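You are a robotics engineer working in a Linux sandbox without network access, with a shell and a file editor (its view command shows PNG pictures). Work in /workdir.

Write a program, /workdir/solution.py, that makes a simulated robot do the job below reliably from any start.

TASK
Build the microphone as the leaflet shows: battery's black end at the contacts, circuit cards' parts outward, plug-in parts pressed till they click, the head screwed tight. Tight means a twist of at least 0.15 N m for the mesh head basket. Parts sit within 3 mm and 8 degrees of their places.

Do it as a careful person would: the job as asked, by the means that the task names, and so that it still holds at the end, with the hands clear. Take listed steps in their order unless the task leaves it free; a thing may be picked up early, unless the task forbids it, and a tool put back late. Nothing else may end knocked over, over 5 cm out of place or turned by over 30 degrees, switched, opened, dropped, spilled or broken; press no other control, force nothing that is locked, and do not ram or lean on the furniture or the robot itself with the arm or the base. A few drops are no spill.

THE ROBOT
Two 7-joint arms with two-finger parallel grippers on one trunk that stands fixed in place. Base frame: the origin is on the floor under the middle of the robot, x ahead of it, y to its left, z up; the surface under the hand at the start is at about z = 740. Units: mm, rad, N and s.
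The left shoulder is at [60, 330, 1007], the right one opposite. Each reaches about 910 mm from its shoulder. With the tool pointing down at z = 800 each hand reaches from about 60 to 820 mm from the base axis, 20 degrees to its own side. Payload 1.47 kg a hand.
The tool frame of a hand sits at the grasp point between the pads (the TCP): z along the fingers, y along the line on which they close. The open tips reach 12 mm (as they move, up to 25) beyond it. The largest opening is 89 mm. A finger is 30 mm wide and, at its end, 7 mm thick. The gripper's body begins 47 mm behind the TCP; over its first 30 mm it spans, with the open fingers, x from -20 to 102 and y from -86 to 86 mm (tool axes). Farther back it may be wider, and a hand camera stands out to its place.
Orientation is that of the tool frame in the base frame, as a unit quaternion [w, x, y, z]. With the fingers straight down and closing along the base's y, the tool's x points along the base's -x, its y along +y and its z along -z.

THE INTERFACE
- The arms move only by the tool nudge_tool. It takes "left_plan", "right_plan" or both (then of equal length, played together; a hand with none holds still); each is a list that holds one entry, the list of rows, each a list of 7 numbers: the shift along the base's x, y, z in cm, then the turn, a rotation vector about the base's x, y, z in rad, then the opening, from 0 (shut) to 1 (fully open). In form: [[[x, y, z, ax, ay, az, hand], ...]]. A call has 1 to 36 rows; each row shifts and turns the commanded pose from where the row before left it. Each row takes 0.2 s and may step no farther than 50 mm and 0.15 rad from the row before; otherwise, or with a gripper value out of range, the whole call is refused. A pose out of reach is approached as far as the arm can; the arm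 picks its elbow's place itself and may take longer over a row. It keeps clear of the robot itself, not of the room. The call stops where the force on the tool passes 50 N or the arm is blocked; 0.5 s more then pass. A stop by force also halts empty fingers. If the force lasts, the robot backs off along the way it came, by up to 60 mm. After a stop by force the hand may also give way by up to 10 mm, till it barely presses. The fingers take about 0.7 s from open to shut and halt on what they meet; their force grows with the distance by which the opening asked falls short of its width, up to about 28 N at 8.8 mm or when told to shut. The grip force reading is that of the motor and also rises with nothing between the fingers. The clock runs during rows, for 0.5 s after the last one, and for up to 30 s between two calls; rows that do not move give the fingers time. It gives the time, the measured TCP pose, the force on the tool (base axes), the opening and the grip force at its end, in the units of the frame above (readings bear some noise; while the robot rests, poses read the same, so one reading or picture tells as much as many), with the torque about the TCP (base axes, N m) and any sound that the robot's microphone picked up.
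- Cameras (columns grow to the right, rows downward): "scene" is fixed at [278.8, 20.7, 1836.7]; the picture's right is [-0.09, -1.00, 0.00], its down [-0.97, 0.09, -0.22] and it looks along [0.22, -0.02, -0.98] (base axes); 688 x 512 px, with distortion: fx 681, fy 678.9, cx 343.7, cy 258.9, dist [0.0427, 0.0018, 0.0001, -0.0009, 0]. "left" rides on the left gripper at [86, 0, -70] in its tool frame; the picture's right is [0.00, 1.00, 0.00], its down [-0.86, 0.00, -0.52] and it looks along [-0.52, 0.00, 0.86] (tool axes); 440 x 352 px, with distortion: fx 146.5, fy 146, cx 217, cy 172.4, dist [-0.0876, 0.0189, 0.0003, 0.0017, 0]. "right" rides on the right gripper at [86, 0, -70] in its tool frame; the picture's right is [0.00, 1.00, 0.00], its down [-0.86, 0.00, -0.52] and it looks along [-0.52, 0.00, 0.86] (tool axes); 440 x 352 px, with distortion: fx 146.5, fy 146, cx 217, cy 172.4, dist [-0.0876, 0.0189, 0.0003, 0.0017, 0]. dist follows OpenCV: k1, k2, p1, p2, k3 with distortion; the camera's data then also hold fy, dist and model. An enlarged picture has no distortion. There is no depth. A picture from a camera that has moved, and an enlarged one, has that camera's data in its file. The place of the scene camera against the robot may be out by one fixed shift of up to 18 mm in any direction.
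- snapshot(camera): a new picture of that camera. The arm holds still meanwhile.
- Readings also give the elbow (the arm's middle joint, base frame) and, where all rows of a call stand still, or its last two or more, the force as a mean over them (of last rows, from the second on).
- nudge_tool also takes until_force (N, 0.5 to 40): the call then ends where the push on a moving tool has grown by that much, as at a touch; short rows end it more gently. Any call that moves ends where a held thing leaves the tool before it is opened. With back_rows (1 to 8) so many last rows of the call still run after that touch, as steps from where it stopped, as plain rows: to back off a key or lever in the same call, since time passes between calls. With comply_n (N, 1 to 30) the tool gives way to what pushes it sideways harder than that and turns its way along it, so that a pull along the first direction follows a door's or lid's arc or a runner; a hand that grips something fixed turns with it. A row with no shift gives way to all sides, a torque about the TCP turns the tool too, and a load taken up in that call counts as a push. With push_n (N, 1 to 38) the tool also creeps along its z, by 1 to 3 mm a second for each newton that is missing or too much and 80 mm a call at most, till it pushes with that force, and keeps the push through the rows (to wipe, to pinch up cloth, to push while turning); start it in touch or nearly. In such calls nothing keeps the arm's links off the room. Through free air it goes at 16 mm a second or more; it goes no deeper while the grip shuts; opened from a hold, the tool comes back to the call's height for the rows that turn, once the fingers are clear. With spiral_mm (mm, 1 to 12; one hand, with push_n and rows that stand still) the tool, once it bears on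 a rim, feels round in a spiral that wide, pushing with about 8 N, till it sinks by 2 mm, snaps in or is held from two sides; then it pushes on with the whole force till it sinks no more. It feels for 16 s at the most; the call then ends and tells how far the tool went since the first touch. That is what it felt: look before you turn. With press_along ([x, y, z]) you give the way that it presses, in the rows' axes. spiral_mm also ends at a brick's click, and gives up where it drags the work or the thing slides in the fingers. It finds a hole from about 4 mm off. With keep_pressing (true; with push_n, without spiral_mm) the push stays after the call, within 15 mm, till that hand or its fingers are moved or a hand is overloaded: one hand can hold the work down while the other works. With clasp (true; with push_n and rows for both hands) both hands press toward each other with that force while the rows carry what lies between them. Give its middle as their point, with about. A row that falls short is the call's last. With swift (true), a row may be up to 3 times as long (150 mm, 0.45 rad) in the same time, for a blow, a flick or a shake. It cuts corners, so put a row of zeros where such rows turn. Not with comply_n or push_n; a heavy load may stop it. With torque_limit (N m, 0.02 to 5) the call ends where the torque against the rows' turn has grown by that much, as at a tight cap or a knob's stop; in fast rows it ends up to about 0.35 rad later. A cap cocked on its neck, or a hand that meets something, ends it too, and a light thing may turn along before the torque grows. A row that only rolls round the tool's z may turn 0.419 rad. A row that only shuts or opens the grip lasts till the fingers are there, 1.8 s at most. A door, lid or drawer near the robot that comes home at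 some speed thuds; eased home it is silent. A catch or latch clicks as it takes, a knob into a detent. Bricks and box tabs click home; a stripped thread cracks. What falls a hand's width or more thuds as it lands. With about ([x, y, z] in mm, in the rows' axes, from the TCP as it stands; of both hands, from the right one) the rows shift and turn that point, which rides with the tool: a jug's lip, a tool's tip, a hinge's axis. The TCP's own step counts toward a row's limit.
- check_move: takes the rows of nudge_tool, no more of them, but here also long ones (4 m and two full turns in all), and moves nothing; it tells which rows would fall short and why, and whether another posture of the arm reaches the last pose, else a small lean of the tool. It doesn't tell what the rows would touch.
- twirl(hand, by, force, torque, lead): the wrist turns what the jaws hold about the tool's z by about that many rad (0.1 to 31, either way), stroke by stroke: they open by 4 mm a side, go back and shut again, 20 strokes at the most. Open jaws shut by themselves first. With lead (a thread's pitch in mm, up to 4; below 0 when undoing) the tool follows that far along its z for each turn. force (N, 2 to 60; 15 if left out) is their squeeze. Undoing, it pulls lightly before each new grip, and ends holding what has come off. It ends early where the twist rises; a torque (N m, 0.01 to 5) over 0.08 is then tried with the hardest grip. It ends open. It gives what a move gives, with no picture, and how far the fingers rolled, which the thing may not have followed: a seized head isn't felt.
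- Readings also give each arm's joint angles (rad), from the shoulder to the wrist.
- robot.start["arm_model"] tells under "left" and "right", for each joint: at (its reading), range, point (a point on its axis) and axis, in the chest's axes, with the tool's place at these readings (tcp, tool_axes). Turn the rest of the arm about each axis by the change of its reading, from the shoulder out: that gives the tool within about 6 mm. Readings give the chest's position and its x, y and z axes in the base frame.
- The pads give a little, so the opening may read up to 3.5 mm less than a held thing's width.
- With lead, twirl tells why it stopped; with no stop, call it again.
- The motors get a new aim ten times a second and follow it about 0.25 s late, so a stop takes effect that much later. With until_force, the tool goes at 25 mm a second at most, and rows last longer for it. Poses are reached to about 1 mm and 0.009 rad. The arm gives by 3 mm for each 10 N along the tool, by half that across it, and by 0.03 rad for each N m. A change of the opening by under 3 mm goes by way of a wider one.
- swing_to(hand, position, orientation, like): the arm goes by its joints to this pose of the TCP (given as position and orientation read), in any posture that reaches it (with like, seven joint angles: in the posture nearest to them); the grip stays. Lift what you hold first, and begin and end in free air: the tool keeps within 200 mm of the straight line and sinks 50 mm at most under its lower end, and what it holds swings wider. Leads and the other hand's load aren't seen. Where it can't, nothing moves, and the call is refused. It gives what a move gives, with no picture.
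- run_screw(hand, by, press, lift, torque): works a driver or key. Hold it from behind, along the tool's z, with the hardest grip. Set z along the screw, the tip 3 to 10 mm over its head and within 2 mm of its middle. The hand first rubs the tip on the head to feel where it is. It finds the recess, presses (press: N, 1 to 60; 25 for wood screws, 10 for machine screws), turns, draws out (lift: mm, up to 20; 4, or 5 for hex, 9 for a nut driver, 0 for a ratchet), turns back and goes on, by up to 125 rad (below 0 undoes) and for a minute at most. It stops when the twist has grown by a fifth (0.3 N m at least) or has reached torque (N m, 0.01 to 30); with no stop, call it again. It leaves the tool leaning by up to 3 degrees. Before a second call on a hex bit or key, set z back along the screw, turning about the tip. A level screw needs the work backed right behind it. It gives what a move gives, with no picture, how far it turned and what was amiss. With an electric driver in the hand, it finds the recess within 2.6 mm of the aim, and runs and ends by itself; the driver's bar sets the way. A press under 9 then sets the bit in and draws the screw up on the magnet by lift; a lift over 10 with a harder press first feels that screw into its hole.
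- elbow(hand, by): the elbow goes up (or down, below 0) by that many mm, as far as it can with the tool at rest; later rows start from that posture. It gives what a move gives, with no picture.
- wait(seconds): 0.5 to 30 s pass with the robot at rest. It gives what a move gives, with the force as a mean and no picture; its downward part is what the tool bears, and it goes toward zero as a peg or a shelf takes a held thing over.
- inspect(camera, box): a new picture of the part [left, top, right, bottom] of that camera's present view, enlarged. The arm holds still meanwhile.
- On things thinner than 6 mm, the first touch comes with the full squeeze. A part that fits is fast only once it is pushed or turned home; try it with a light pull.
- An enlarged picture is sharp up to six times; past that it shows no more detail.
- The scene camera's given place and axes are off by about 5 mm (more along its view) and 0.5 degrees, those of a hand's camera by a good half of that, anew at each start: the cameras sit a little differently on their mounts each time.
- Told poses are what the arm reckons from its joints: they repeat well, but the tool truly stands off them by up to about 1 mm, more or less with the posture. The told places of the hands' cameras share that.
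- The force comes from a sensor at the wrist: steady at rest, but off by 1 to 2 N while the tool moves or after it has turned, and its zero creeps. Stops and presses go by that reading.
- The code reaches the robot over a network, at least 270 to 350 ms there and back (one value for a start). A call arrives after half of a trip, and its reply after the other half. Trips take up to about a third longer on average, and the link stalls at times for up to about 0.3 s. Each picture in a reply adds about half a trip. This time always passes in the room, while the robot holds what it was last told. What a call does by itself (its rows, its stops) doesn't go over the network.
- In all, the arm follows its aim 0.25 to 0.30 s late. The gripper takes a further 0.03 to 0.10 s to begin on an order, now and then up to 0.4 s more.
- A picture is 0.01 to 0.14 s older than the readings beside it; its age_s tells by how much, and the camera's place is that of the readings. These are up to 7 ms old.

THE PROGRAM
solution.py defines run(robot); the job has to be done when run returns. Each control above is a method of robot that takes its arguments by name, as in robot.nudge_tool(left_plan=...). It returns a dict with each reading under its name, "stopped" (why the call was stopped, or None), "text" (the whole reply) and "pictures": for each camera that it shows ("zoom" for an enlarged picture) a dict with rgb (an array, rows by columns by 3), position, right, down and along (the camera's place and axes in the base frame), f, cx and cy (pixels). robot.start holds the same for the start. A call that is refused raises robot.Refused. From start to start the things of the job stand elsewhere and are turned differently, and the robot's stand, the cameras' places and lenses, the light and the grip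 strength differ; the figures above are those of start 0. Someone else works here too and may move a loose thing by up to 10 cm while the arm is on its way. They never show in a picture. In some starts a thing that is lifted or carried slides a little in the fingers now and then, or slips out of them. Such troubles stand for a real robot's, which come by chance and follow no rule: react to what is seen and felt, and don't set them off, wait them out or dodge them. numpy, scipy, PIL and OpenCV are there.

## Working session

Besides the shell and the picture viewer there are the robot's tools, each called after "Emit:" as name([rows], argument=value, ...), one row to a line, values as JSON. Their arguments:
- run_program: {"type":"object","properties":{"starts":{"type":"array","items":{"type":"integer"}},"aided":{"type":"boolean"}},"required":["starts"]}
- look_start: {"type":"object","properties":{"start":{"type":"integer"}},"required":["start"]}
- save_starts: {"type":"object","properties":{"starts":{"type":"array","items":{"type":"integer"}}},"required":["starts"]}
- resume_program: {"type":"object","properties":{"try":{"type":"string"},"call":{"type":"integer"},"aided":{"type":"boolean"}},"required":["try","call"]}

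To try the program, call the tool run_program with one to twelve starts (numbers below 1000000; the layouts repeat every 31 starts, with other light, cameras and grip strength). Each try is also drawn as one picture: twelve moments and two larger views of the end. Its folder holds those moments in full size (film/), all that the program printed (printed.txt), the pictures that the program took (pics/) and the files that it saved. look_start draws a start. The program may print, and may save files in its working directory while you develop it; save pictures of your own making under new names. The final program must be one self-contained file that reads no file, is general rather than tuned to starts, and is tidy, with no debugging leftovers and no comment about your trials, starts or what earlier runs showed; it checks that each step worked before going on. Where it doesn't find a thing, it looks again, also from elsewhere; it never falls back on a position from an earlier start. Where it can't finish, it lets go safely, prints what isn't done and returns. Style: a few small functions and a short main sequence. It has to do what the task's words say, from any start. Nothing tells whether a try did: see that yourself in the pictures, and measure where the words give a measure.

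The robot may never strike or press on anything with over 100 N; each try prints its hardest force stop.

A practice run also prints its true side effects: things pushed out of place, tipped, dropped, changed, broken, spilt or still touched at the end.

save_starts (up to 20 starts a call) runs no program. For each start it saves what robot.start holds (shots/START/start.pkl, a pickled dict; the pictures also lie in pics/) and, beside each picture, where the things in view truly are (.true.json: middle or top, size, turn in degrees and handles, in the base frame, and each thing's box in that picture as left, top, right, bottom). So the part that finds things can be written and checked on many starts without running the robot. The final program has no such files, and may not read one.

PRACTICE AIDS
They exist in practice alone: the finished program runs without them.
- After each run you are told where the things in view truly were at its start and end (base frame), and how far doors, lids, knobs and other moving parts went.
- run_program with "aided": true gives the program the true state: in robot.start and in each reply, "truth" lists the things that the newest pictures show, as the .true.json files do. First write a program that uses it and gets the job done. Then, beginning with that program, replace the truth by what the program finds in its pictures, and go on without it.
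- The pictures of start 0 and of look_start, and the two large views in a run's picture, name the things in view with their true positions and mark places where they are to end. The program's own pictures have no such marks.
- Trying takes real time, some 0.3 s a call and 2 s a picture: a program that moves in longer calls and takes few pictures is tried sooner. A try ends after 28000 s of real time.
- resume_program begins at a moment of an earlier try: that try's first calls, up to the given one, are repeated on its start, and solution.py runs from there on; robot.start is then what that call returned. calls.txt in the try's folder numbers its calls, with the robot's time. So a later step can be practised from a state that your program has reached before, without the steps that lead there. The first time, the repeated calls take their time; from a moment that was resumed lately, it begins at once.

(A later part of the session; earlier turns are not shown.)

```bash
cd /workdir && cat src/e_arm.py src/f_hand.py
```

```text
# ---------------------------------------------------------------- the arms

DOWN = pose(rotation=np.diag([-1.0, 1.0, -1.0]))
CAMERA = pose((86.2, 0, -70), np.array([[0, 1, 0], [-0.856, 0, -0.517], [-0.517, 0, 0.856]]).T)
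WIDE = 88.8


def tip(opening):
    """How far the finger tips reach beyond the grasp point."""
    return np.sqrt(55 ** 2 - (opening / 2 - 8.5) ** 2) - 30


def balls(xs, ys, zs, radius):
    return [(*centre, radius) for centre in itertools.product(xs, ys, zs)]


def finger_balls(opening):
    """The fingers and their links as rows of centre and radius, in the tool's frame."""
    half, end = opening / 2, tip(opening)
    knuckle = np.array([np.interp(opening, (0, 53, WIDE), v) for v in ((52, 70, 81), (-45, -52, -67))])
    rows = balls(np.linspace(-13, 13, 7), [half + 3.2], end - np.array([3.2, 9]), 3.2)
    rows += balls((-13, 13), [half + 3.2], end - np.linspace(14, 37, 6), 3.2)
    rows += balls([0], [half + 6.5], end - np.linspace(15, 35, 4), 6.5)
    rows += balls((-7, 7), [half + 12], [end - 46], 8)
    for share in (0.33, 0.66, 1):
        y, z = (1 - share) * np.array([half + 12, end - 46]) + share * knuckle
        rows.append((0, y, z, 9))
    return np.vstack([rows, np.array(rows) * [1, -1, 1, 1]])


BODY_BALLS = np.array(balls((-12, 3, 19), np.linspace(-41, 41, 6), [-59], 13) + balls([3], (-26, 0, 26), (-80, -105), 31)
                      + balls([0], (-15, 15), [-135], 39) + balls([0], [0], (-170, -200, -230), 40)
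                      + balls([-44], [0], (-92, -110), 22) + [(91, 0, -82, 26), (65, 0, -106, 14)])


def hand_balls(opening):
    return np.vstack([finger_balls(opening), BODY_BALLS])


@functools.cache
def hand_shape(opening):
    """What of a hand shows in its own camera."""
    half, end = opening / 2, tip(opening)
    pads = [box(34, 8.5, end - 42, end + 1, y=side * (half + 3.4)) for side in (-1, 1)]
    ribs = [box(30, 30, -50, end - 35, y=side * (half + 16)) for side in (-1, 1)]
    ribs += [box(18, 9, end - 42, end - 7, y=side * (half + 10)) for side in (-1, 1)]
    return Shape(*[Piece("black", corners) for corners in pads + ribs + [box(56, 108, -70, -46, x=4)]])


def finger_shape(opening):
    """The pads and their plates, true to size."""
    def plate(width, radius, y0, y1, z0, z1):
        ends = [wheel(2 * radius, y0, y1, z1 - radius, side * (width / 2 - radius)) for side in (-1, 1)]
        return np.vstack([*ends, box(width, abs(y1 - y0), z0, z0 + 1, y=(y0 + y1) / 2)])

    half, end = opening / 2, tip(opening)
    return Shape(*[Piece("black", corners) for side in (-1, 1) for corners in (
        plate(29, 1.2, side * half, side * (half + 2), end - 37.9, end - 0.75),
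        plate(31.8, 3, side * (half + 2), side * (half + 6.9), end - 39, end))])


class Linkage:
    """An arm's joints."""
    EASY = np.array([0, 0.2, 0, 1.7, 0, 1.1, 0])

    def __init__(self, model, chest):
        self.at, self.axes = np.array(model["at"]), unit(np.array(model["axis"]))
        self.points = np.array(model["point"]) + chest
        self.tool = pose(np.array(model["tcp"]) + chest, Rotation.from_matrix(np.array(model["tool_axes"]).T).as_matrix())
        self.low, self.high = np.array(model["range"]).T + [[0.14], [-0.14]]
        self.low[3], self.low[6], self.high[6] = 0.68, self.low[6] + 0.22, self.high[6] - 0.22
        self.shoulder = self.points[0]

    def forward(self, q):
        """For rows of joint angles: the tool's poses, and the joints' points and axes."""
        T, points, axes = np.tile(np.eye(4), (len(q), 1, 1)), [], []
        for point, axis, change in zip(self.points, self.axes, (q - self.at).T):
            points.append(T[:, :3, :3] @ point + T[:, :3, 3])
            axes.append(T[:, :3, :3] @ axis)
            step = np.tile(np.eye(4), (len(q), 1, 1))
            step[:, :3, :3] = Rotation.from_rotvec(change[:, None] * axis).as_matrix()
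            step[:, :3, 3] = point - step[:, :3, :3] @ point
            T = T @ step
        return T @ self.tool, np.stack(points, axis=1), np.stack(axes, axis=1)

    def solve(self, goals, near=None):
        """Easy joint angles for these poses, sought from the given ones if any, and which of them get there."""
        goals = np.asarray(goals)
        if near is None:
            out = goals[:, :3, 3] - 200 * goals[:, :3, 2] - self.shoulder
            q = np.tile(self.EASY, (len(goals), 1))
            q[:, 0] = np.arctan2(out[:, 1], out[:, 0]) * self.axes[0, 2]
        else:
            q = np.broadcast_to(near, (len(goals), 7)).copy()
        for count in range(45):
            T, points, axes = self.forward(q)
            twist = Rotation.from_matrix(goals[:, :3, :3] @ T[:, :3, :3].transpose(0, 2, 1)).as_rotvec()
            error = np.c_[(goals[:, :3, 3] - T[:, :3, 3]) / 300, twist]
            J = np.concatenate([np.cross(axes, T[:, None, :3, 3] - points) / 300, axes], axis=2).transpose(0, 2, 1)
            if near is None and count == 0:
                q[:, 6] += np.sum(twist * axes[:, 6], axis=1)
                continue
            ease = -0.3 * q * [0, 0, 1, 0, 0.3, 0, 0] * (count <= 25)
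            J = J * np.where(((q <= self.low) | (q >= self.high)) & (count % 3 > 0), 0.05, 1)[:, None]
            rest = (error - (J @ ease[..., None])[..., 0])[..., None]
            step = ease + (J.transpose(0, 2, 1) @ np.linalg.solve(J @ J.transpose(0, 2, 1) + 0.002 * np.eye(6), rest))[..., 0]
            q += step * np.minimum(1, 0.5 / np.abs(step).max(axis=1, initial=1e-9))[:, None]
            if near is None and count < 25:
                q[:, 6] = (q[:, 6] + np.pi) % (2 * np.pi) - np.pi
            q = np.clip(q, self.low, self.high)
            if norm(error).max() < 1e-3 and np.abs(step).max() < 0.01:
                break
        return q, norm(error) < 0.004

    def strain(self, q):
        """How near to their limits these postures are: 0 when easy, about 1 at a limit."""
        gap = np.minimum(q - self.low, self.high - q)
        return (np.clip(1 - gap / 0.45, 0, 1) ** 2).sum(axis=-1)

    def link_balls(self, points):
        """Balls along the forearm and wrist, for rows of joint points."""
        elbow, wrist = points[:, 3], points[:, 5]
        centres = np.stack([wrist + share * (elbow - wrist) for share in (0, 0.15, 0.3, 0.5, 0.7, 1)], axis=1)
        return np.concatenate([centres, np.full((*centres.shape[:2], 1), 66.0)], axis=2)


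# Shifts in the tool's frame for a second look, the best first.
ASIDE = [(-80, 0, -10), (-75, 0, -45), (-40, 55, -20), (-40, -55, -20), (-60, 0, -80), (0, 60, -30), (0, -60, -30),
         (50, 0, -30), (0, 0, -60)]


class Space:
    """The room that the things leave free."""

    def __init__(self, things, mat):
        self.floor = Floor(mat)
        self.tree = cKDTree(np.vstack([place(thing.pose, thing.shape.points) for thing in things]))

    def above(self, spheres):
        """The least gap between each set of balls and the mat or table."""
        centres, radii = spheres[..., :3], spheres[..., 3]
        return (centres[..., 2] - radii - self.floor.height(centres, radii + 1)).min(axis=-1)

    def beside(self, spheres, enough=25.0):
        """The least gap between each set of balls and the things, up to enough."""
        centres, radii = spheres[..., :3], spheres[..., 3]
        gaps = np.empty(radii.shape)
        for group in (radii < 10, radii >= 10):
            if group.any():
                reach = radii[group].max() + enough
                gaps[group] = self.tree.query(centres[group], distance_upper_bound=reach)[0] - radii[group]
        return np.minimum(gaps.min(axis=-1), enough)

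    def gap(self, spheres, enough=25.0):
        return np.minimum(self.above(spheres), self.beside(spheres, enough))


def carried(poses, spheres):
    """The balls, given in the tool's frame, at each of the tool's poses."""
    poses = np.asarray(poses)
    centres = np.einsum("nij,kj->nki", poses[:, :3, :3], spheres[:, :3]) + poses[:, None, :3, 3]
    return np.concatenate([centres, np.broadcast_to(spheres[:, 3:], (*centres.shape[:2], 1))], axis=2)


def between(A, B, step):
    """Poses on the straight way from A to B, at most step mm and 0.1 rad apart."""
    change = difference(A, B)
    count = int(np.ceil(max(norm(change[:3]) / step, norm(change[3:]) / 0.1, 1e-6)))
    return [nudged(A, change * k / count) for k in range(1, count + 1)]


def lens_matrix(f, centre):
    return np.array([[f, 0, centre[0]], [0, f, centre[1]], [0, 0, 1]])


def camera_pose(picture):
    axes = np.c_[picture["right"], picture["down"], picture["along"]]
    return pose(picture["position"], Rotation.from_matrix(axes).as_matrix())


class Hand:
    """One arm with its gripper and camera."""

    def __init__(self, robot, name):
        self.robot, self.name = robot, name
        self.side = 1 if name == "left" else -1
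        self.arm = Linkage(robot.start["arm_model"][name], np.array(robot.start["chest position"]))
        self.lens = robot.start["pictures"][name]
        self.mount = CAMERA
        self.load = self.grasp = self.width = self.white = None
        self.asked, self.heard, self.failed_at, self.misses = WIDE, "", [], 0
        self.note(robot.start)
        self.aim = self.pose

    def note(self, reply):
        w, *xyz = reply[self.name + "_orientation"]
        self.pose = pose(reply[self.name + "_position"], Rotation.from_quat([*xyz, w]).as_matrix())
        self.joints = np.array(reply[self.name + "_joint angles"])
        self.opening = reply[self.name + "_opening"]
        self.force = np.array(reply[self.name + "_wrist_force"])
        self.torque = np.array(reply[self.name + "_wrist_torque"])
        self.stopped = reply.get("stopped") or ""
        self.heard += str(reply.get("heard") or "")
        if self.load:
            self.load.pose = self.pose @ self.grasp
        self.reply = reply #DEV

    def glide(self, poses, **options):
        """Moves through these poses; tells whether the last one was reached without a stop."""
        for first in range(0, len(poses), 36):
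            chunk, rows = poses[first:first + 36], []
            for A, B in zip([self.aim, *chunk], chunk):
                change = difference(A, B)
                rows.append([*map(float, change[:3] / 10), *map(float, change[3:]), float(self.asked / WIDE)])
            self.note(self.robot.nudge_tool(**{self.name + "_plan": [rows]}, **options))
            miss = difference(self.pose, chunk[-1])
            self.aim = self.pose if self.stopped or norm(miss[:3]) > 2 or norm(miss[3:]) > 0.02 else chunk[-1]
            if self.load and ("left the tool" in self.stopped or self.opening < self.width - 6):
                part, self.load = self.load, None
                part.pose = None
                raise Setback("the %s slipped out of the fingers" % part.kind)
            if self.stopped or norm(miss[:3]) > 8 or norm(miss[3:]) > 0.06:
                log('   short', miss, self.joints) if not self.stopped else 0 #DEV
                return False
        return True

    def line(self, goal, step=25.0, **options):
        return self.glide(between(self.aim, goal, step), **options)

    def arrive(self, goal, point, way):
        """Comes to goal from 8 mm back along way, so that this point of the tool is off by little across it."""
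        offset = np.zeros(3)
        for _ in range(4):
            if not self.glide(between(self.aim, shifted(goal, offset - 8 * way), 12) + [shifted(goal, offset)]):
                raise Setback("the %s hand did not get to its place: %s" % (self.name, self.stopped))
            miss = place(goal, point) - place(self.pose, point)
            miss -= way * (miss @ way)
            log('   arrive miss', miss) #DEV
            if norm(miss) < 0.35:
                break
            offset += miss

    @property
    def clicked(self):
        """Whether a part was last heard to snap in rather than to pop out."""
        return self.heard.rfind("snap") > self.heard.rfind("pop")

    def push(self, force, **options):
        """Presses straight down."""
        self.glide([self.aim] * 8, push_n=float(force), press_along=[0, 0, -1], **options)
        log('   push', force, options, self.force) #DEV
        self.aim = self.pose

    def grip(self, opening):
        self.asked = float(np.clip(opening, 0, WIDE))
        self.glide([self.aim])

    def balls(self):
        """The hand with what it holds."""
        points = place(self.grasp, self.load.shape.skin[::5, :3]) if self.load else np.zeros((0, 3))
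        return np.vstack([hand_balls(self.opening), np.c_[points, np.zeros(len(points))]])

    def gaps(self, space, q):
        """How much room the arm and its load have in each of these postures."""
        poses, points, _ = self.arm.forward(q)
        spheres = np.concatenate([carried(poses, self.balls()), self.arm.link_balls(points)], axis=1)
        return np.minimum(norm(poses[:, :2, 3] - self.arm.shoulder[:2]) - 150, space.gap(spheres))

    def ways(self, space, ends):
        """Ways in joint space between two postures, as rows of joint angles; the likeliest first."""
        poses = self.arm.forward(ends)[0]
        low = space.above(carried(poses, self.balls()))
        wanted = np.maximum(min(0.6 * norm(poses[0, :3, 3] - poses[1, :3, 3]) - 40, 70 if self.load else 110) - low, 0)

        @functools.cache
        def raised(end, lift):
            inward = unit((self.arm.shoulder - poses[end, :3, 3]) * [1, 1, 0])
            goals = [shifted(poses[end], lift * (Z + share * inward)) for share in (0, 0.3, 0.6, 1)]
            options, ok = self.arm.solve(goals, ends[end])
            return options[ok.argmax()]

        lifts = sorted(itertools.product((0, 50, 110, 180, 260), repeat=2), key=lambda pair: np.abs(pair - wanted).sum())
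        for detour, (first, last) in itertools.product((False, True), lifts):
            stops = [ends[0], raised(0, first), raised(1, last), ends[1]]
            if detour:
                stops.insert(2, np.r_[(stops[1][0] + stops[2][0]) / 2, -0.4, 0, 2.0, 0, 1.5, (stops[1][6] + stops[2][6]) / 2])
            yield np.vstack([np.linspace(a, b, int(np.abs((b - a) / [1, 1, 1, 1, 2, 2, 3]).max() / 0.015) + 2)
                             for a, b in zip(stops, stops[1:])])

    def route(self, space, goal):
        """A way to the posture goal with ample room, or else the least cramped one that will do."""
        ends = np.array([self.arm.solve([self.pose], self.joints)[0][0], goal])
        end_gaps, end_places, options = self.gaps(space, ends), self.arm.forward(ends)[0][:, :3, 3], []
        for way in self.ways(space, ends):
            from_ends = norm(self.arm.forward(way)[0][:, None, :3, 3] - end_places)
            least = np.minimum(5, (end_gaps - 3 + 0.03 * from_ends).min(axis=1))
            if np.all(self.gaps(space, way[::5]) >= least[::5]):
                gaps = self.gaps(space, way)
                lack = (np.minimum(18, (np.minimum(end_gaps, 18) - 3 + 0.15 * from_ends).min(axis=1)) - gaps).max()
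                if lack <= 0:
                    return way
                options += [(lack + len(way) / 30, way)] * bool(np.all(gaps >= least))
        if not options:
            raise Setback("no free way for the %s hand" % self.name)
        log('   cramped route', min(o[0] for o in options)) #DEV
        return min(options, key=lambda option: option[0])[1]

    def rows_along(self, space, way, goal):
        """Poses along a way in joint space, from the present aim to goal; the less room, the slower."""
        poses = self.arm.forward(way)[0]
        start, end = difference(poses[0], self.aim), difference(poses[-1], goal)
        poses = [nudged(T, start + share * (end - start)) for T, share in zip(poses, np.linspace(0, 1, len(way)))]
        speeds = np.clip(self.gaps(space, way) / 25, 0.4, 1) ** 2 * (0.75 if self.load else 1.0)
        cost = [max(norm(change[:3]) / 42, norm(change[3:]) / 0.13, np.abs(b - a).max() / 0.16) / speed
                for change, a, b, speed in zip(map(difference, poses, poses[1:]), way, way[1:], speeds)]
        spent = np.r_[0, np.cumsum(cost)]
        marks = np.interp(np.linspace(0, spent[-1], int(spent[-1]) + 2)[1:], spent, np.arange(len(way)))
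        return [nudged(poses[k], (mark - k) * difference(poses[k], poses[k + 1]))
                for mark, k in zip(marks, np.minimum(marks.astype(int), len(way) - 2))]

    def travel(self, space, goal, like=None):
        """Goes round the things to the pose goal, in an easy posture or in one like this."""
        (joints,), (reached,) = self.arm.solve([goal], like)
        for _ in range(3 * reached):
            done = self.glide(self.rows_along(space, self.route(space, joints), goal))
            log('   went', done, self.joints, 'wrist off' if np.abs(self.joints - joints)[4:].max() > 0.8 else '') #DEV
            if done:
                return
            if self.stopped:
                break
        raise Setback("the %s hand did not get through: %s" % (self.name, self.stopped or "out of reach"))

    def swing(self, goal):
        """Goes by the joints to the pose goal, through free air."""
        x, y, z, w = Rotation.from_matrix(goal[:3, :3]).as_quat()
        self.note(self.robot.swing_to(hand=self.name, position=goal[:3, 3].tolist(), orientation=[w, x, y, z],
                                      like=self.arm.solve([goal])[0][0].tolist()))
        self.aim = self.pose

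    def pixels(self, points):
        """Where points show in the camera's plain picture."""
        local, (k1, k2, *_) = place(inverse(self.pose @ self.mount), points), self.lens["dist"]
        flat = local[..., :2] / np.maximum(local[..., 2:], 1.0)
        off = np.minimum(np.sum(flat ** 2, axis=-1, keepdims=True), 3)
        return np.array([self.lens["cx"], self.lens["cy"]]) + self.lens["f"] * flat * (1 + k1 * off + k2 * off ** 2)

    def zoom(self, middle, half):
        """The enlarged view of a box of the plain picture."""
        size = np.array(self.lens["rgb"].shape[1::-1])
        half = np.minimum(half * size / size[1], size / 2)
        middle = np.clip(middle, half, size - half)
        corners = [int(round(v)) for v in (*(middle - half), *(middle + half))]
        picture = self.robot.inspect(camera=self.name, box=corners)["pictures"]["zoom"]
        self.pose = pose(self.pose[:3, 3], camera_pose(picture)[:3, :3] @ CAMERA[:3, :3].T)
        view = View(picture["rgb"], self.pose @ self.mount, picture["f"], (picture["cx"], picture["cy"]), self.pose,
                    self.opening)
        if self.load:
            view.blockers.append((self.load.shape, self.pose @ self.grasp))
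        return view

    def view(self, points, margin=10.0):
        """An enlarged view that shows these points."""
        uv = self.pixels(np.vstack([points + margin * way for way in (X, -X, Y, -Y)]))
        low, high = uv.min(axis=0), uv.max(axis=0)
        return self.zoom((low + high) / 2, max(29.0, *((high - low) / [2.5, 2])))

    def two_views(self, space, stand, *point_sets):
        """Views of each set of points, first from beside a stand and then from the stand itself."""
        options = np.array([stand.pose @ pose(shift) for shift in ASIDE] + [stand.pose])
        postures, ok = self.arm.solve(options, stand.joints)
        spheres = np.vstack([self.balls(), finger_balls(stand.opening)])
        free = np.flatnonzero(ok[:-1] & (space.gap(carried(options[:-1], spheres)) > 14))
        views = []
        for k in (*free[:1], -1):
            self.travel(space, options[k], postures[k])
            if not self.load and self.asked != stand.opening:
                self.grip(stand.opening)
            views.append([self.view(points) for points in point_sets])
        return list(zip(*views))

    def overview(self, low, high):
        """The table between two corners (x, y) as seen from here, pieced together from enlarged views."""
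        eye, scale = (self.pose @ self.mount)[:3, 3], 1.6
        camera, f = pose(eye, -np.array([Y, X, Z])), scale * (eye[2] - TABLE)
        centre, size = scale * (high - eye[:2])[::-1], (scale * (high - low)).astype(int)[::-1]

        def laid(view):
            warp = lens_matrix(f, centre) @ camera[:3, :3].T @ view.camera[:3, :3]
            warp = warp @ np.linalg.inv(lens_matrix(view.f, view.centre))
            whole = cv2.warpPerspective(np.ones(view.rgb.shape[:2], np.float32), warp, size) > 0.999
            return cv2.warpPerspective(view.rgb, warp, size).astype(np.float32), whole

        uv = self.pixels(np.array([(x, y, TABLE) for x, y in itertools.product(*np.linspace(low, high, 30).T)]))
        uv = np.clip(uv, 0, self.lens["rgb"].shape[1::-1])
        span = np.ptp(uv, axis=0)
        counts = np.ceil(span / [80, 63]).astype(int)
        plain = self.zoom(np.zeros(2), np.inf)
        wide, _ = laid(plain)
        canvas = wide.copy()
        for cell in itertools.product(*map(range, counts)):
            middle = uv.min(axis=0) + (np.array(cell) + 0.5) * span / counts
            if np.any(np.all(np.abs(uv - middle) < span / counts / 2, axis=1)):
                tile, whole = laid(self.zoom(middle, 35.0))
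                lit = whole & (wide[..., 1] > 0.8 * np.median(wide[whole, 1]))
                canvas[whole] = tile[whole] * np.median((wide[lit] + 1) / (tile[lit] + 1))
        view = View(np.minimum(canvas, 255).astype(np.uint8), camera, f, centre, self.pose, self.opening)
        view.blockers = plain.blockers
        return view
```

```bash
cd /workdir && cat src/g_plan.py src/h_bench.py
```

```text
# ---------------------------------------------------------------- choosing a grip

# Grips that differ only in where the pads lie: the tool's poses in the part's frame, how poorly
# each holds, and the part's width there.
Grips = namedtuple("Grips", "poses costs width")
# A place for the tool, with the arm's joints and the fingers' opening there.
Stand = namedtuple("Stand", "pose joints opening")
Plan = namedtuple("Plan", "cost hand grip width stand")


def likenesses(kind):
    """The turns that leave a part as it is."""
    count = PARTS[kind].turns or 24
    turns = [turn(Z, 360 * k / count) for k in range(count)]
    if kind in REVERSIBLE:
        turns += [T @ pose(2 * SHAPES[kind].centre) @ turn(X, 180) for T in turns]
    return np.array(turns)


def nearest_likeness(kind, T, reference):
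    """The pose that looks like T and is turned least from reference."""
    options = T @ likenesses(kind)
    T = options[np.einsum("nij,ij->n", options[:, :3, :3], reference[:3, :3]).argmax()]
    return T if PARTS[kind].turns else T @ turn(Z, heading(T[:3, :3].T @ reference[:3, 0]))


def pad_cost(patch, forward, aside, end, weight, middle):
    """How poorly a pad holds this patch when it points forward and its end lies there; the weight acts at middle."""
    inward = np.c_[(end - patch) @ forward, 16 - np.abs((patch - end) @ aside), 36 - (end - patch) @ forward].min(axis=1)
    held = patch[inward > 0]
    if len(held) < 2 or inward.max() < 2.9:
        return np.inf
    spread = np.sqrt(held.var(axis=0).sum()) + 1
    lever = norm(held.mean(axis=0) - middle)
    off_middle = (held.mean(axis=0) - end) @ aside
    return (2.5 / spread) ** 2 + (5.5 / inward.max()) ** 2 + weight * lever / spread / 5 + (off_middle / 12) ** 2


@functools.cache
def grips(kind):
    """The ways to hold a part, by pinch and lean of the tool."""
    part, tree, found = PARTS[kind], cKDTree(SHAPES[kind].points), []
    for pinch, lean in itertools.product(part.pinches, range(-165, 181, 15)):
        patch = np.array(list(itertools.product(*[np.linspace(a, b, int((b - a) / 1.5) + 1) for a, b in pinch[2:]])))
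        forward, aside = turn(X, lean)[1:3, 1:3] @ [0, -1], turn(X, lean)[1:3, 1]
        spheres, span = hand_balls(pinch.width + 0.8), max(8, np.ptp(patch @ aside) / 2 - 6)
        ends = [((patch @ forward).min() + depth) * forward + ((patch @ aside).mean() + offset) * aside
                for depth in (3, 4, 5, 6, 7.5, 9, 12, 16, 22, 30, 38, 46) for offset in np.linspace(-span, span, 5)]
        middle = place(inverse(pinch.frame), part.middle * Z)[1:]
        costs = np.array([pad_cost(patch, forward, aside, end, part.weight, middle) for end in ends])
        spots = np.array([pinch.frame @ pose((0, *(end - tip(pinch.width) * forward))) for end in ends])[costs < 8]
        for side in (1, -1) if part.turns == 1 else (1,):
            poses = spots @ (turn(X, lean) @ turn(Z, 90 * side) @ DOWN)
            gaps = tree.query(carried(poses, spheres)[..., :3], distance_upper_bound=50)[0] - spheres[:, 3]
            fine = (gaps.min(axis=1) > -0.2) & (gaps[:, -len(BODY_BALLS):].min(axis=1) > 6)
            if fine.any():
                from_foot = (norm(place_all(poses, tip(pinch.width) * Z)) / 105) ** 3
                found.append(Grips(poses[fine], (costs[costs < 8] + from_foot + 0.25 * slopes(poses) ** 2)[fine], pinch.width))
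    return found


def slopes(poses):
    """How far the tool leans from straight down, in rad."""
    return np.arccos(np.clip(-poses[:, 2, 2], -1, 1))


def room_costs(space, poses, width, opening, slack=0.0):
    """How cramped a hand is at each of these poses, shut and open, and on its way back from there."""
    fingers = carried(poses, np.vstack([finger_balls(width), finger_balls(opening)]))
    body = carried(poses, BODY_BALLS)
    costs, low = np.full(len(poses), np.inf), space.above(fingers)
    clear = (low > 0.3 - slack) & (space.above(body) > 8 - 2 * slack)
    if clear.any():
        back = np.c_[-poses[clear, :3, 2], np.zeros(clear.sum())][:, None]
        near = np.minimum(space.beside(fingers[clear], 6), space.beside(fingers[clear, 1::2] + 25 * back, 6))
        wide = np.min([space.beside(body[clear] + way, 20) for way in (0, 50 * back, 100 * back, [0, 0, 45, 0])], axis=0)
        cost = 2 * (1 - near / 6) ** 2 + 2 * (1 - wide / 20) ** 2 + 2 * np.clip(1 - low[clear] / 3, 0, 1) ** 2
        costs[clear] = np.where((near > 0.3 - slack) & (wide > 5 - 2 * slack), cost, np.inf)
    return costs


def reach_costs(hand, space, poses, lift, back=0.0):
    """How strained the arm is at each of these poses and when raised and drawn back from there; and its joints."""
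    costs, joints = np.full(len(poses), np.inf), np.zeros((len(poses), 7))
    tried = np.flatnonzero((norm(place_all(poses, -150 * Z) - hand.arm.shoulder) < 800) & (slopes(poses) < 1.85))
    tried = tried[space.gap(carried(poses[tried] @ pose(-15 * Z), BODY_BALLS[::3]), 1) > -10]
    if len(tried):
        joints[tried], ok = hand.arm.solve(poses[tried])
        tried = tried[ok]
    if len(tried):
        raised, ok = hand.arm.solve(pose(lift * Z) @ poses[tried] @ pose(-back * Z), joints[tried])
        gap = space.gap(hand.arm.link_balls(hand.arm.forward(joints[tried])[1]))
        strain = hand.arm.strain(joints[tried]) + hand.arm.strain(raised) / 2
        across = (np.maximum(-hand.side * poses[tried, 1, 3], 0) / 350) ** 2
        costs[tried] = np.where(ok & (gap > 5), strain + across + 1 - gap / 25 + 0.4 * slopes(poses[tried]) ** 2, np.inf)
    for T in hand.failed_at:
        costs += 3 * ((norm(poses[:, :3, 3] - T[:3, 3]) < 60) & (np.einsum("nij,ij->n", poses[:, :3, :3], T[:3, :3]) > 2.8))
    return costs, joints


def place_all(poses, point):
    return poses[:, :3, :3] @ point + poses[:, :3, 3]


class Site:
    """Where a hand is to take or put a part: the poses that the part may have there, and the room round it."""

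    def __init__(self, space, poses, lift, back, openings, costs=0.0):
        self.space, self.poses, self.retreat, self.openings = space, np.asarray(poses), (lift, back), openings
        self.costs, self.slack = costs, 0.0

    def reach(self, hand, families):
        """For each family of grips (row) and pose of the part (column) the cost of reaching there."""
        middles = np.array([family.poses[family.costs.argmin()] for family in families])
        costs, _ = reach_costs(hand, self.space, (self.poses[None] @ middles[:, None]).reshape(-1, 4, 4), *self.retreat)
        return costs.reshape(len(families), -1) + self.costs

    def room(self, family, reach):
        """For each grip of a family the least cost here, and the tool's pose and the opening for it."""
        order = np.argsort(reach)[:np.isfinite(reach).sum()]
        openings = [min(family.width + extra, WIDE) for extra in self.openings]
        for columns in np.array_split(order, -(-len(order) // 8))[:6]:
            poses = self.poses[columns][None] @ family.poses[:, None]
            costs = np.stack([room_costs(self.space, poses.reshape(-1, 4, 4), family.width, opening, self.slack)
                              .reshape(poses.shape[:2]) + reach[columns] + 0.7 * k for k, opening in enumerate(openings)], axis=2)
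            if np.isfinite(costs).any():
                break
        column, opening = np.unravel_index(costs.reshape(len(poses), -1).argmin(axis=1), costs.shape[1:])
        return costs.min(axis=(1, 2)), poses[np.arange(len(poses)), column], np.array(openings)[opening]

    def stand(self, hand, T, opening):
        reach, joints = reach_costs(hand, self.space, T[None], *self.retreat)
        return Stand(T, joints[0], opening) if np.isfinite(reach[0]) else None


def reachable(hand, families, sites):
    """The families with which this hand reaches all sites, each with its costs of reaching them."""
    entries = [(family,) for family in families]
    for site in sites:
        rows = site.reach(hand, [entry[0] for entry in entries]) if entries else []
        entries = [(*entry, row) for entry, row in zip(entries, rows) if np.isfinite(row).any()]
    return entries


def best_plan(hands, families, *sites):
    """The hand and grip that serve these sites best, with its stand at the first; None if there is none."""
    ranked = [(family.costs.min() + sum(row.min() for row in rows), hand, family, rows)
              for hand in hands for family, *rows in reachable(hand, families, sites)]
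    best, enough = None, np.inf
    for bound, hand, family, rows in sorted(ranked, key=lambda entry: entry[0]):
        if bound >= enough:
            break
        totals, rooms = family.costs, []
        for site, row in zip(sites, rows):
            if np.isfinite(totals).any():
                rooms.append(site.room(family, row))
                totals = totals + rooms[-1][0]
        for k in np.argsort(totals)[:3]:
            if totals[k] < (best.cost if best else np.inf):
                stands = [site.stand(hand, poses[k], openings[k]) for site, (_, poses, openings) in zip(sites, rooms)]
                if all(stands):
                    best = Plan(totals[k], hand, family.poses[k], family.width, stands[0])
                    enough = bound + 0.4 * (best.cost - bound) - 0.1
    return best


def onward_costs(hands, families, here, there):
    """For each pose of the site here, about what it costs to bring the part from it to the site there."""
    best = np.full(len(here.poses), np.inf)
    for hand in hands:
        for family, second, first in reachable(hand, families, (there, here)):
            costs, columns = family.costs + there.room(family, second)[0], np.flatnonzero(np.isfinite(first))
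            poses = (here.poses[columns][None] @ family.poses[np.isfinite(costs), None]).reshape(-1, 4, 4)
            low = here.space.above(carried(poses, hand_balls(family.width))).reshape(-1, len(columns))
            costs = np.where(low > 0.5, costs[np.isfinite(costs), None] + 2 * np.clip(1 - low / 3, 0, 1) ** 2, np.inf)
            best[columns] = np.minimum(best[columns], first[columns] + costs.min(axis=0, initial=np.inf))
    return best


def wobble(kind, T):
    """How easily a part that rests at T, on a floor at height 0, tips over."""
    corners = place(T, SHAPES[kind].corners)
    _, footprint, _ = cv2.minAreaRect(corners[corners[:, 2] < 1.5, :2].astype(np.float32))
    return (place(T, PARTS[kind].middle * Z)[2] / (min(footprint) + 1)) ** 2


# ---------------------------------------------------------------- keeping track of the bench

STATIONS = [(460, 240), (540, 420), (380, 170), (580, 220)]  # where the hands look from, each on its side


def station_pose(hand, number):
    x, y = STATIONS[number % len(STATIONS)]
    return pose((x, y * hand.side, 1200)) @ turn(Y, -15) @ turn(Z, 180) @ DOWN


def overview(hand):
    ys = sorted([-140 * hand.side, 690 * hand.side])
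    view = hand.overview(np.array([225, ys[0]]), np.array([970, ys[1]]))
    dumpview(view, 'over_%s_%d' % (hand.name, CALLS[0])) #DEV
    return view


class Bench:
    """The hands, and what is known of the things on the table."""

    def __init__(self, robot):
        self.hands = [Hand(robot, name) for name in ("left", "right")]
        self.base, self.holders, self.leaflet = Thing("base"), Thing("holders"), Thing("leaflet")
        self.loose = [Thing(step.kind) for step in STEPS]
        self.in_holders = {}
        for kind, T in HELD:
            self.in_holders[next(part for part in self.loose if part.kind == kind and part not in self.in_holders)] = T
        self.parked, self.uncalibrated, self.surveys, self.stale = set(), [], 0, True
        self.setbacks = (Setback, robot.Refused)

    @property
    def mat(self):
        return self.holders.pose

    @property
    def floor(self):
        return Floor(self.mat, self.base.pose)

    def things(self, *without):
        """All that stands on the table in a known place."""
        without = [*without, *[hand.load for hand in self.hands]]
        return [thing for thing in (self.base, self.holders, self.leaflet, *self.loose)
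                if thing.pose is not None and thing not in without]

    def space(self, *without):
        return Space(self.things(*without), self.mat)

    def others(self, *without):
        return [(thing.shape, thing.pose) for thing in self.things(*without)]

    def park(self, hand, space=None):
        if hand not in self.parked:
            hand.travel(space or self.space(), pose((190, 620 * hand.side, 1130)) @ turn(Z, 180 + 65 * hand.side) @ DOWN)
            self.parked.add(hand)

    def use(self, hand, space=None):
        """Takes the other hand out of this one's way."""
        self.park(self.hands[hand is self.hands[0]], space)
        self.parked.discard(hand)
        return hand

    def sights(self, hand_views, point, *without):
        """Sights in which all things but these are struck out."""
        sights = [Sight(view, hand.white, point, self.base.pose) for hand, view in hand_views]
        for sight, thing in itertools.product(sights, self.things(*without)):
            sight.cover(thing.shape.pieces[thing is self.base:], thing.pose)
        return sights

    def find_base(self, hand_views):
        """Finds the desk base anew in overviews."""
        plain = Thing("base")
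        sights = [Sight(view, hand.white, self.mat[:3, 3]) for hand, view in hand_views]
        for sight in sights:
            sight.keep_to_table()
            sight.cover(self.leaflet.shape.pieces, self.leaflet.pose)
        find_parts([plain], sights, Floor(self.mat))
        log('base found', plain.quality, shortpose(plain.pose)) #DEV
        if plain.quality < 0.4:
            raise Setback("the desk base is not to be seen")
        self.base.pose = plain.pose

    def first_look(self):
        """Finds the mat, the leaflet and the desk base from high above."""
        for number in range(len(STATIONS)):
            try:
                for hand in self.hands:
                    hand.swing(station_pose(hand, number))
                hand_views = [(hand, overview(hand)) for hand in self.hands]
                for hand, view in hand_views:
                    hand.white = mat_tint(view)
                sights = [Sight(view, hand.white, view.eye * [1, 1, 0] + TABLE * Z) for hand, view in hand_views]
                self.set_mat(find_mat(sights))
                self.leaflet.pose = find_leaflet(sights, self.mat)
                self.find_base(hand_views)
                return hand_views
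            except self.setbacks as setback:
                print(setback)
        raise Setback("the kit is not to be seen")

    def set_mat(self, T):
        self.holders.pose = T
        for part, place_on_mat in self.in_holders.items():
            part.pose = T @ place_on_mat

    def calibrate(self, hand, first_view):
        """Finds how the hand's camera sits, from the fingers and from views of the desk base or the holders."""
        space = Space(self.things(), shifted(self.mat, 112 * Z))
        self.use(hand, space)
        target, middle = self.base, place(self.base.pose, TOP * Z)
        if norm((middle - hand.arm.shoulder)[:2]) > 700:
            target, middle = self.holders, place(self.mat, (-290 * hand.side * np.sign(-self.mat[1, 0]), 50, 10))
        out, views = heading(middle - hand.arm.shoulder), [first_view]
        for yaw, rise in ((90, 58), (180, 75), (270, 58)):
            level = turn(Z, out + yaw * hand.side) @ DOWN
            eye = middle + (np.cos(np.radians(rise)) * level[:3, 0] / np.sin(np.radians(rise)) + Z) * (980 - middle[2])
            tools = [turn(turn(Z, out)[:3, 1], -lean) @ level for lean in (rise // 5, 25, 40)]
            tools = np.array([shifted(T, eye - place(T, CAMERA[:3, 3])) for T in tools])
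            postures, ok = hand.arm.solve(tools)
            for k in np.flatnonzero(ok & (space.gap(carried(tools, hand.balls())) > 10))[:1]:
                hand.travel(space, tools[k], postures[k])
                views.append(hand.view(middle[None], 125))
                dumpview(views[-1], 'calib_%d' % CALLS[0]) #DEV
        T, correction = fit_mount(target.shape, target.pose, views, finger_shape(hand.opening))
        hand.mount = nudged(hand.mount, correction)
        log('calib', hand.name, target.kind, len(views), shortpose(T), correction * [1, 1, 1, 57, 57, 57]) #DEV
        if target is self.base:
            self.base.pose = T
        self.park(hand, space)

    def survey(self):
        """Looks the whole bench over, each time from other places, and finds the loose parts."""
        self.surveys += 1
        for hand in sorted(self.hands, key=lambda hand: hand in self.parked):
            self.parked.discard(hand)
            hand.travel(Space(self.things(), shifted(self.mat, 112 * Z)), station_pose(hand, self.surveys - 1))
            if not hand.load and hand.asked != WIDE:
                hand.grip(WIDE)
        self.read_overviews([(hand, overview(hand)) for hand in self.hands])
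        self.stale = False

    def read_overviews(self, hand_views):
        views, level = [view for _, view in hand_views], trust((5, 5, 0.01), (0.002, 0.002, 1))
        self.set_mat(fit(MAT_WITH_HOLDERS, self.mat, views, level, self.others(self.holders), 4.0))
        self.leaflet.pose = fit_leaflet(self.leaflet.pose, views)
        fits = [(fit(self.base.shape, self.base.pose, [view], level, reach=4.0), view) for view in views]
        share = max(support(self.base.shape, T, [view])[0] for T, view in fits)
        log('survey base %.2f' % share, 'mat', shortpose(self.mat)) #DEV
        if share < 0.45:
            self.find_base(hand_views)
        parts = [part for part in self.loose if part not in (*self.in_holders, *[hand.load for hand in self.hands])]
        sights = self.sights(hand_views, self.mat[:3, 3], *parts)
        for sight in sights:
            sight.keep_to_table()
        find_parts(parts, sights, self.floor)
        log('survey', ' '.join('%s %.2f%s' % (p.kind, p.quality, offtruth(p)) for p in parts)) #DEV

    def examine(self, hand, part, views):
        """Finds a part exactly in close views."""
        near = [thing for thing in self.things(part) if thing in self.loose
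                and norm(thing.centre - part.centre) < thing.shape.radius + part.shape.radius + 25]
        for thing in near:
            thing.pose = fit(thing.shape, thing.pose, views, trust(1.5, 2), self.others(thing), 2.0)
        sights, others = self.sights([(hand, view) for view in views], part.centre, part), self.others(part)
        if part in self.in_holders:
            poses = [fit(part.shape, part.pose, views, trust((3, 3, 0.7), (2, 2, 1)), others, 4.0)]
        else:
            poses = [rest_fit(part.kind, part.pose, views, self.floor, others)]
            poses += search(part.kind, part.centre, sights, self.floor, others, 5 if part.shape.radius > 20 else 8)
        guesses = [judge(part.shape, T, sights, others) for T in poses]
        best = max(guesses, key=lambda guess: guess.score)
        log('examine', part.kind, ['%.0f/%.2f' % (g.score, g.quality) for g in guesses], shortpose(best.pose), difference(part.pose, nearest_likeness(part.kind, best.pose, part.pose), part.shape.centre) * [1, 1, 1, 57, 57, 57]) #DEV
        for v in views: dumpview(v, 'exam_%d_%d' % (CALLS[0], views.index(v)), kind=part.kind, T=best.pose, T0=part.pose, white=hand.white, mat=self.mat, base=self.base.pose, things=[(t.kind, t.pose) for t in self.things(part)]) #DEV
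        if best.quality < 0.2 and support(part.shape, best.pose, views, others)[0] < 0.45:
            self.lose(part)
            raise Setback("the %s is not where it was seen" % part.kind)
        part.pose, part.examined = nearest_likeness(part.kind, best.pose, part.pose), True

    def refit_base(self, wide_views, close_views):
        """Finds the desk base exactly, most of all where the close views show it."""
        shape, others = self.base.shape, self.others(self.base)
        T = fit(shape, self.base.pose, wide_views, trust((4, 4, 0.7), (0.15, 0.15, 2)), others, 4.0)
        share = support(shape, T, wide_views, others)[0]
        log('refit base', share, difference(self.base.pose, T) * [1, 1, 1, 57, 57, 57]) #DEV
        if share < 0.35:
            self.stale = True
            raise Setback("the desk base is not where it was seen")
        self.base.pose = fit(shape, T, close_views, trust((0.6, 0.6, 0.4), (0.03, 0.03, 0.1)), others, 1.0)
        log('    local', support(shape, self.base.pose, close_views, others), difference(T, self.base.pose)[:3], shortpose(self.base.pose)) #DEV
        for v in close_views: dumpview(v, 'site_%d_%d' % (CALLS[0], close_views.index(v)), T=self.base.pose, blockers=[b[1] for b in v.blockers], built=BUILT[:]) #DEV

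    def lose(self, part):
        part.not_at.append(part.centre)
        part.pose = None
        self.in_holders.pop(part, None)

    def free_spots(self, part):
        """Places on the mat with room for a part, the handiest first."""
        points = np.array([(x, y, 0) for x, y in grid(MAT[0] / 2, 15)])
        points = place(self.mat, points[np.all(np.abs(points[:, :2]) < MAT[:2] / 2 - part.shape.radius - 5, axis=1)])
        room = self.space(part).tree.query(points + 10 * Z)[0] - part.shape.radius
        far = np.max([norm(points - hand.arm.shoulder * [1, 1, 0] - points * Z) for hand in self.hands], axis=0)
        costs = 4 * np.clip(1 - room / 70, 0, None) ** 2 + ((far - 560) / 130) ** 2
        return distinct(part.shape, [pose(points[k]) for k in np.argsort(costs) if room[k] > -part.shape.radius / 2], 90, 1, 4)

    def build_in(self, part, seat):
        BUILT.append((part.kind, seat)) #DEV
        self.loose.remove(part)
        self.base.shape = Shape(*self.base.shape.pieces, *[piece.moved(seat) for piece in part.shape.pieces])
        for hand in self.hands:
            hand.failed_at.clear()
```

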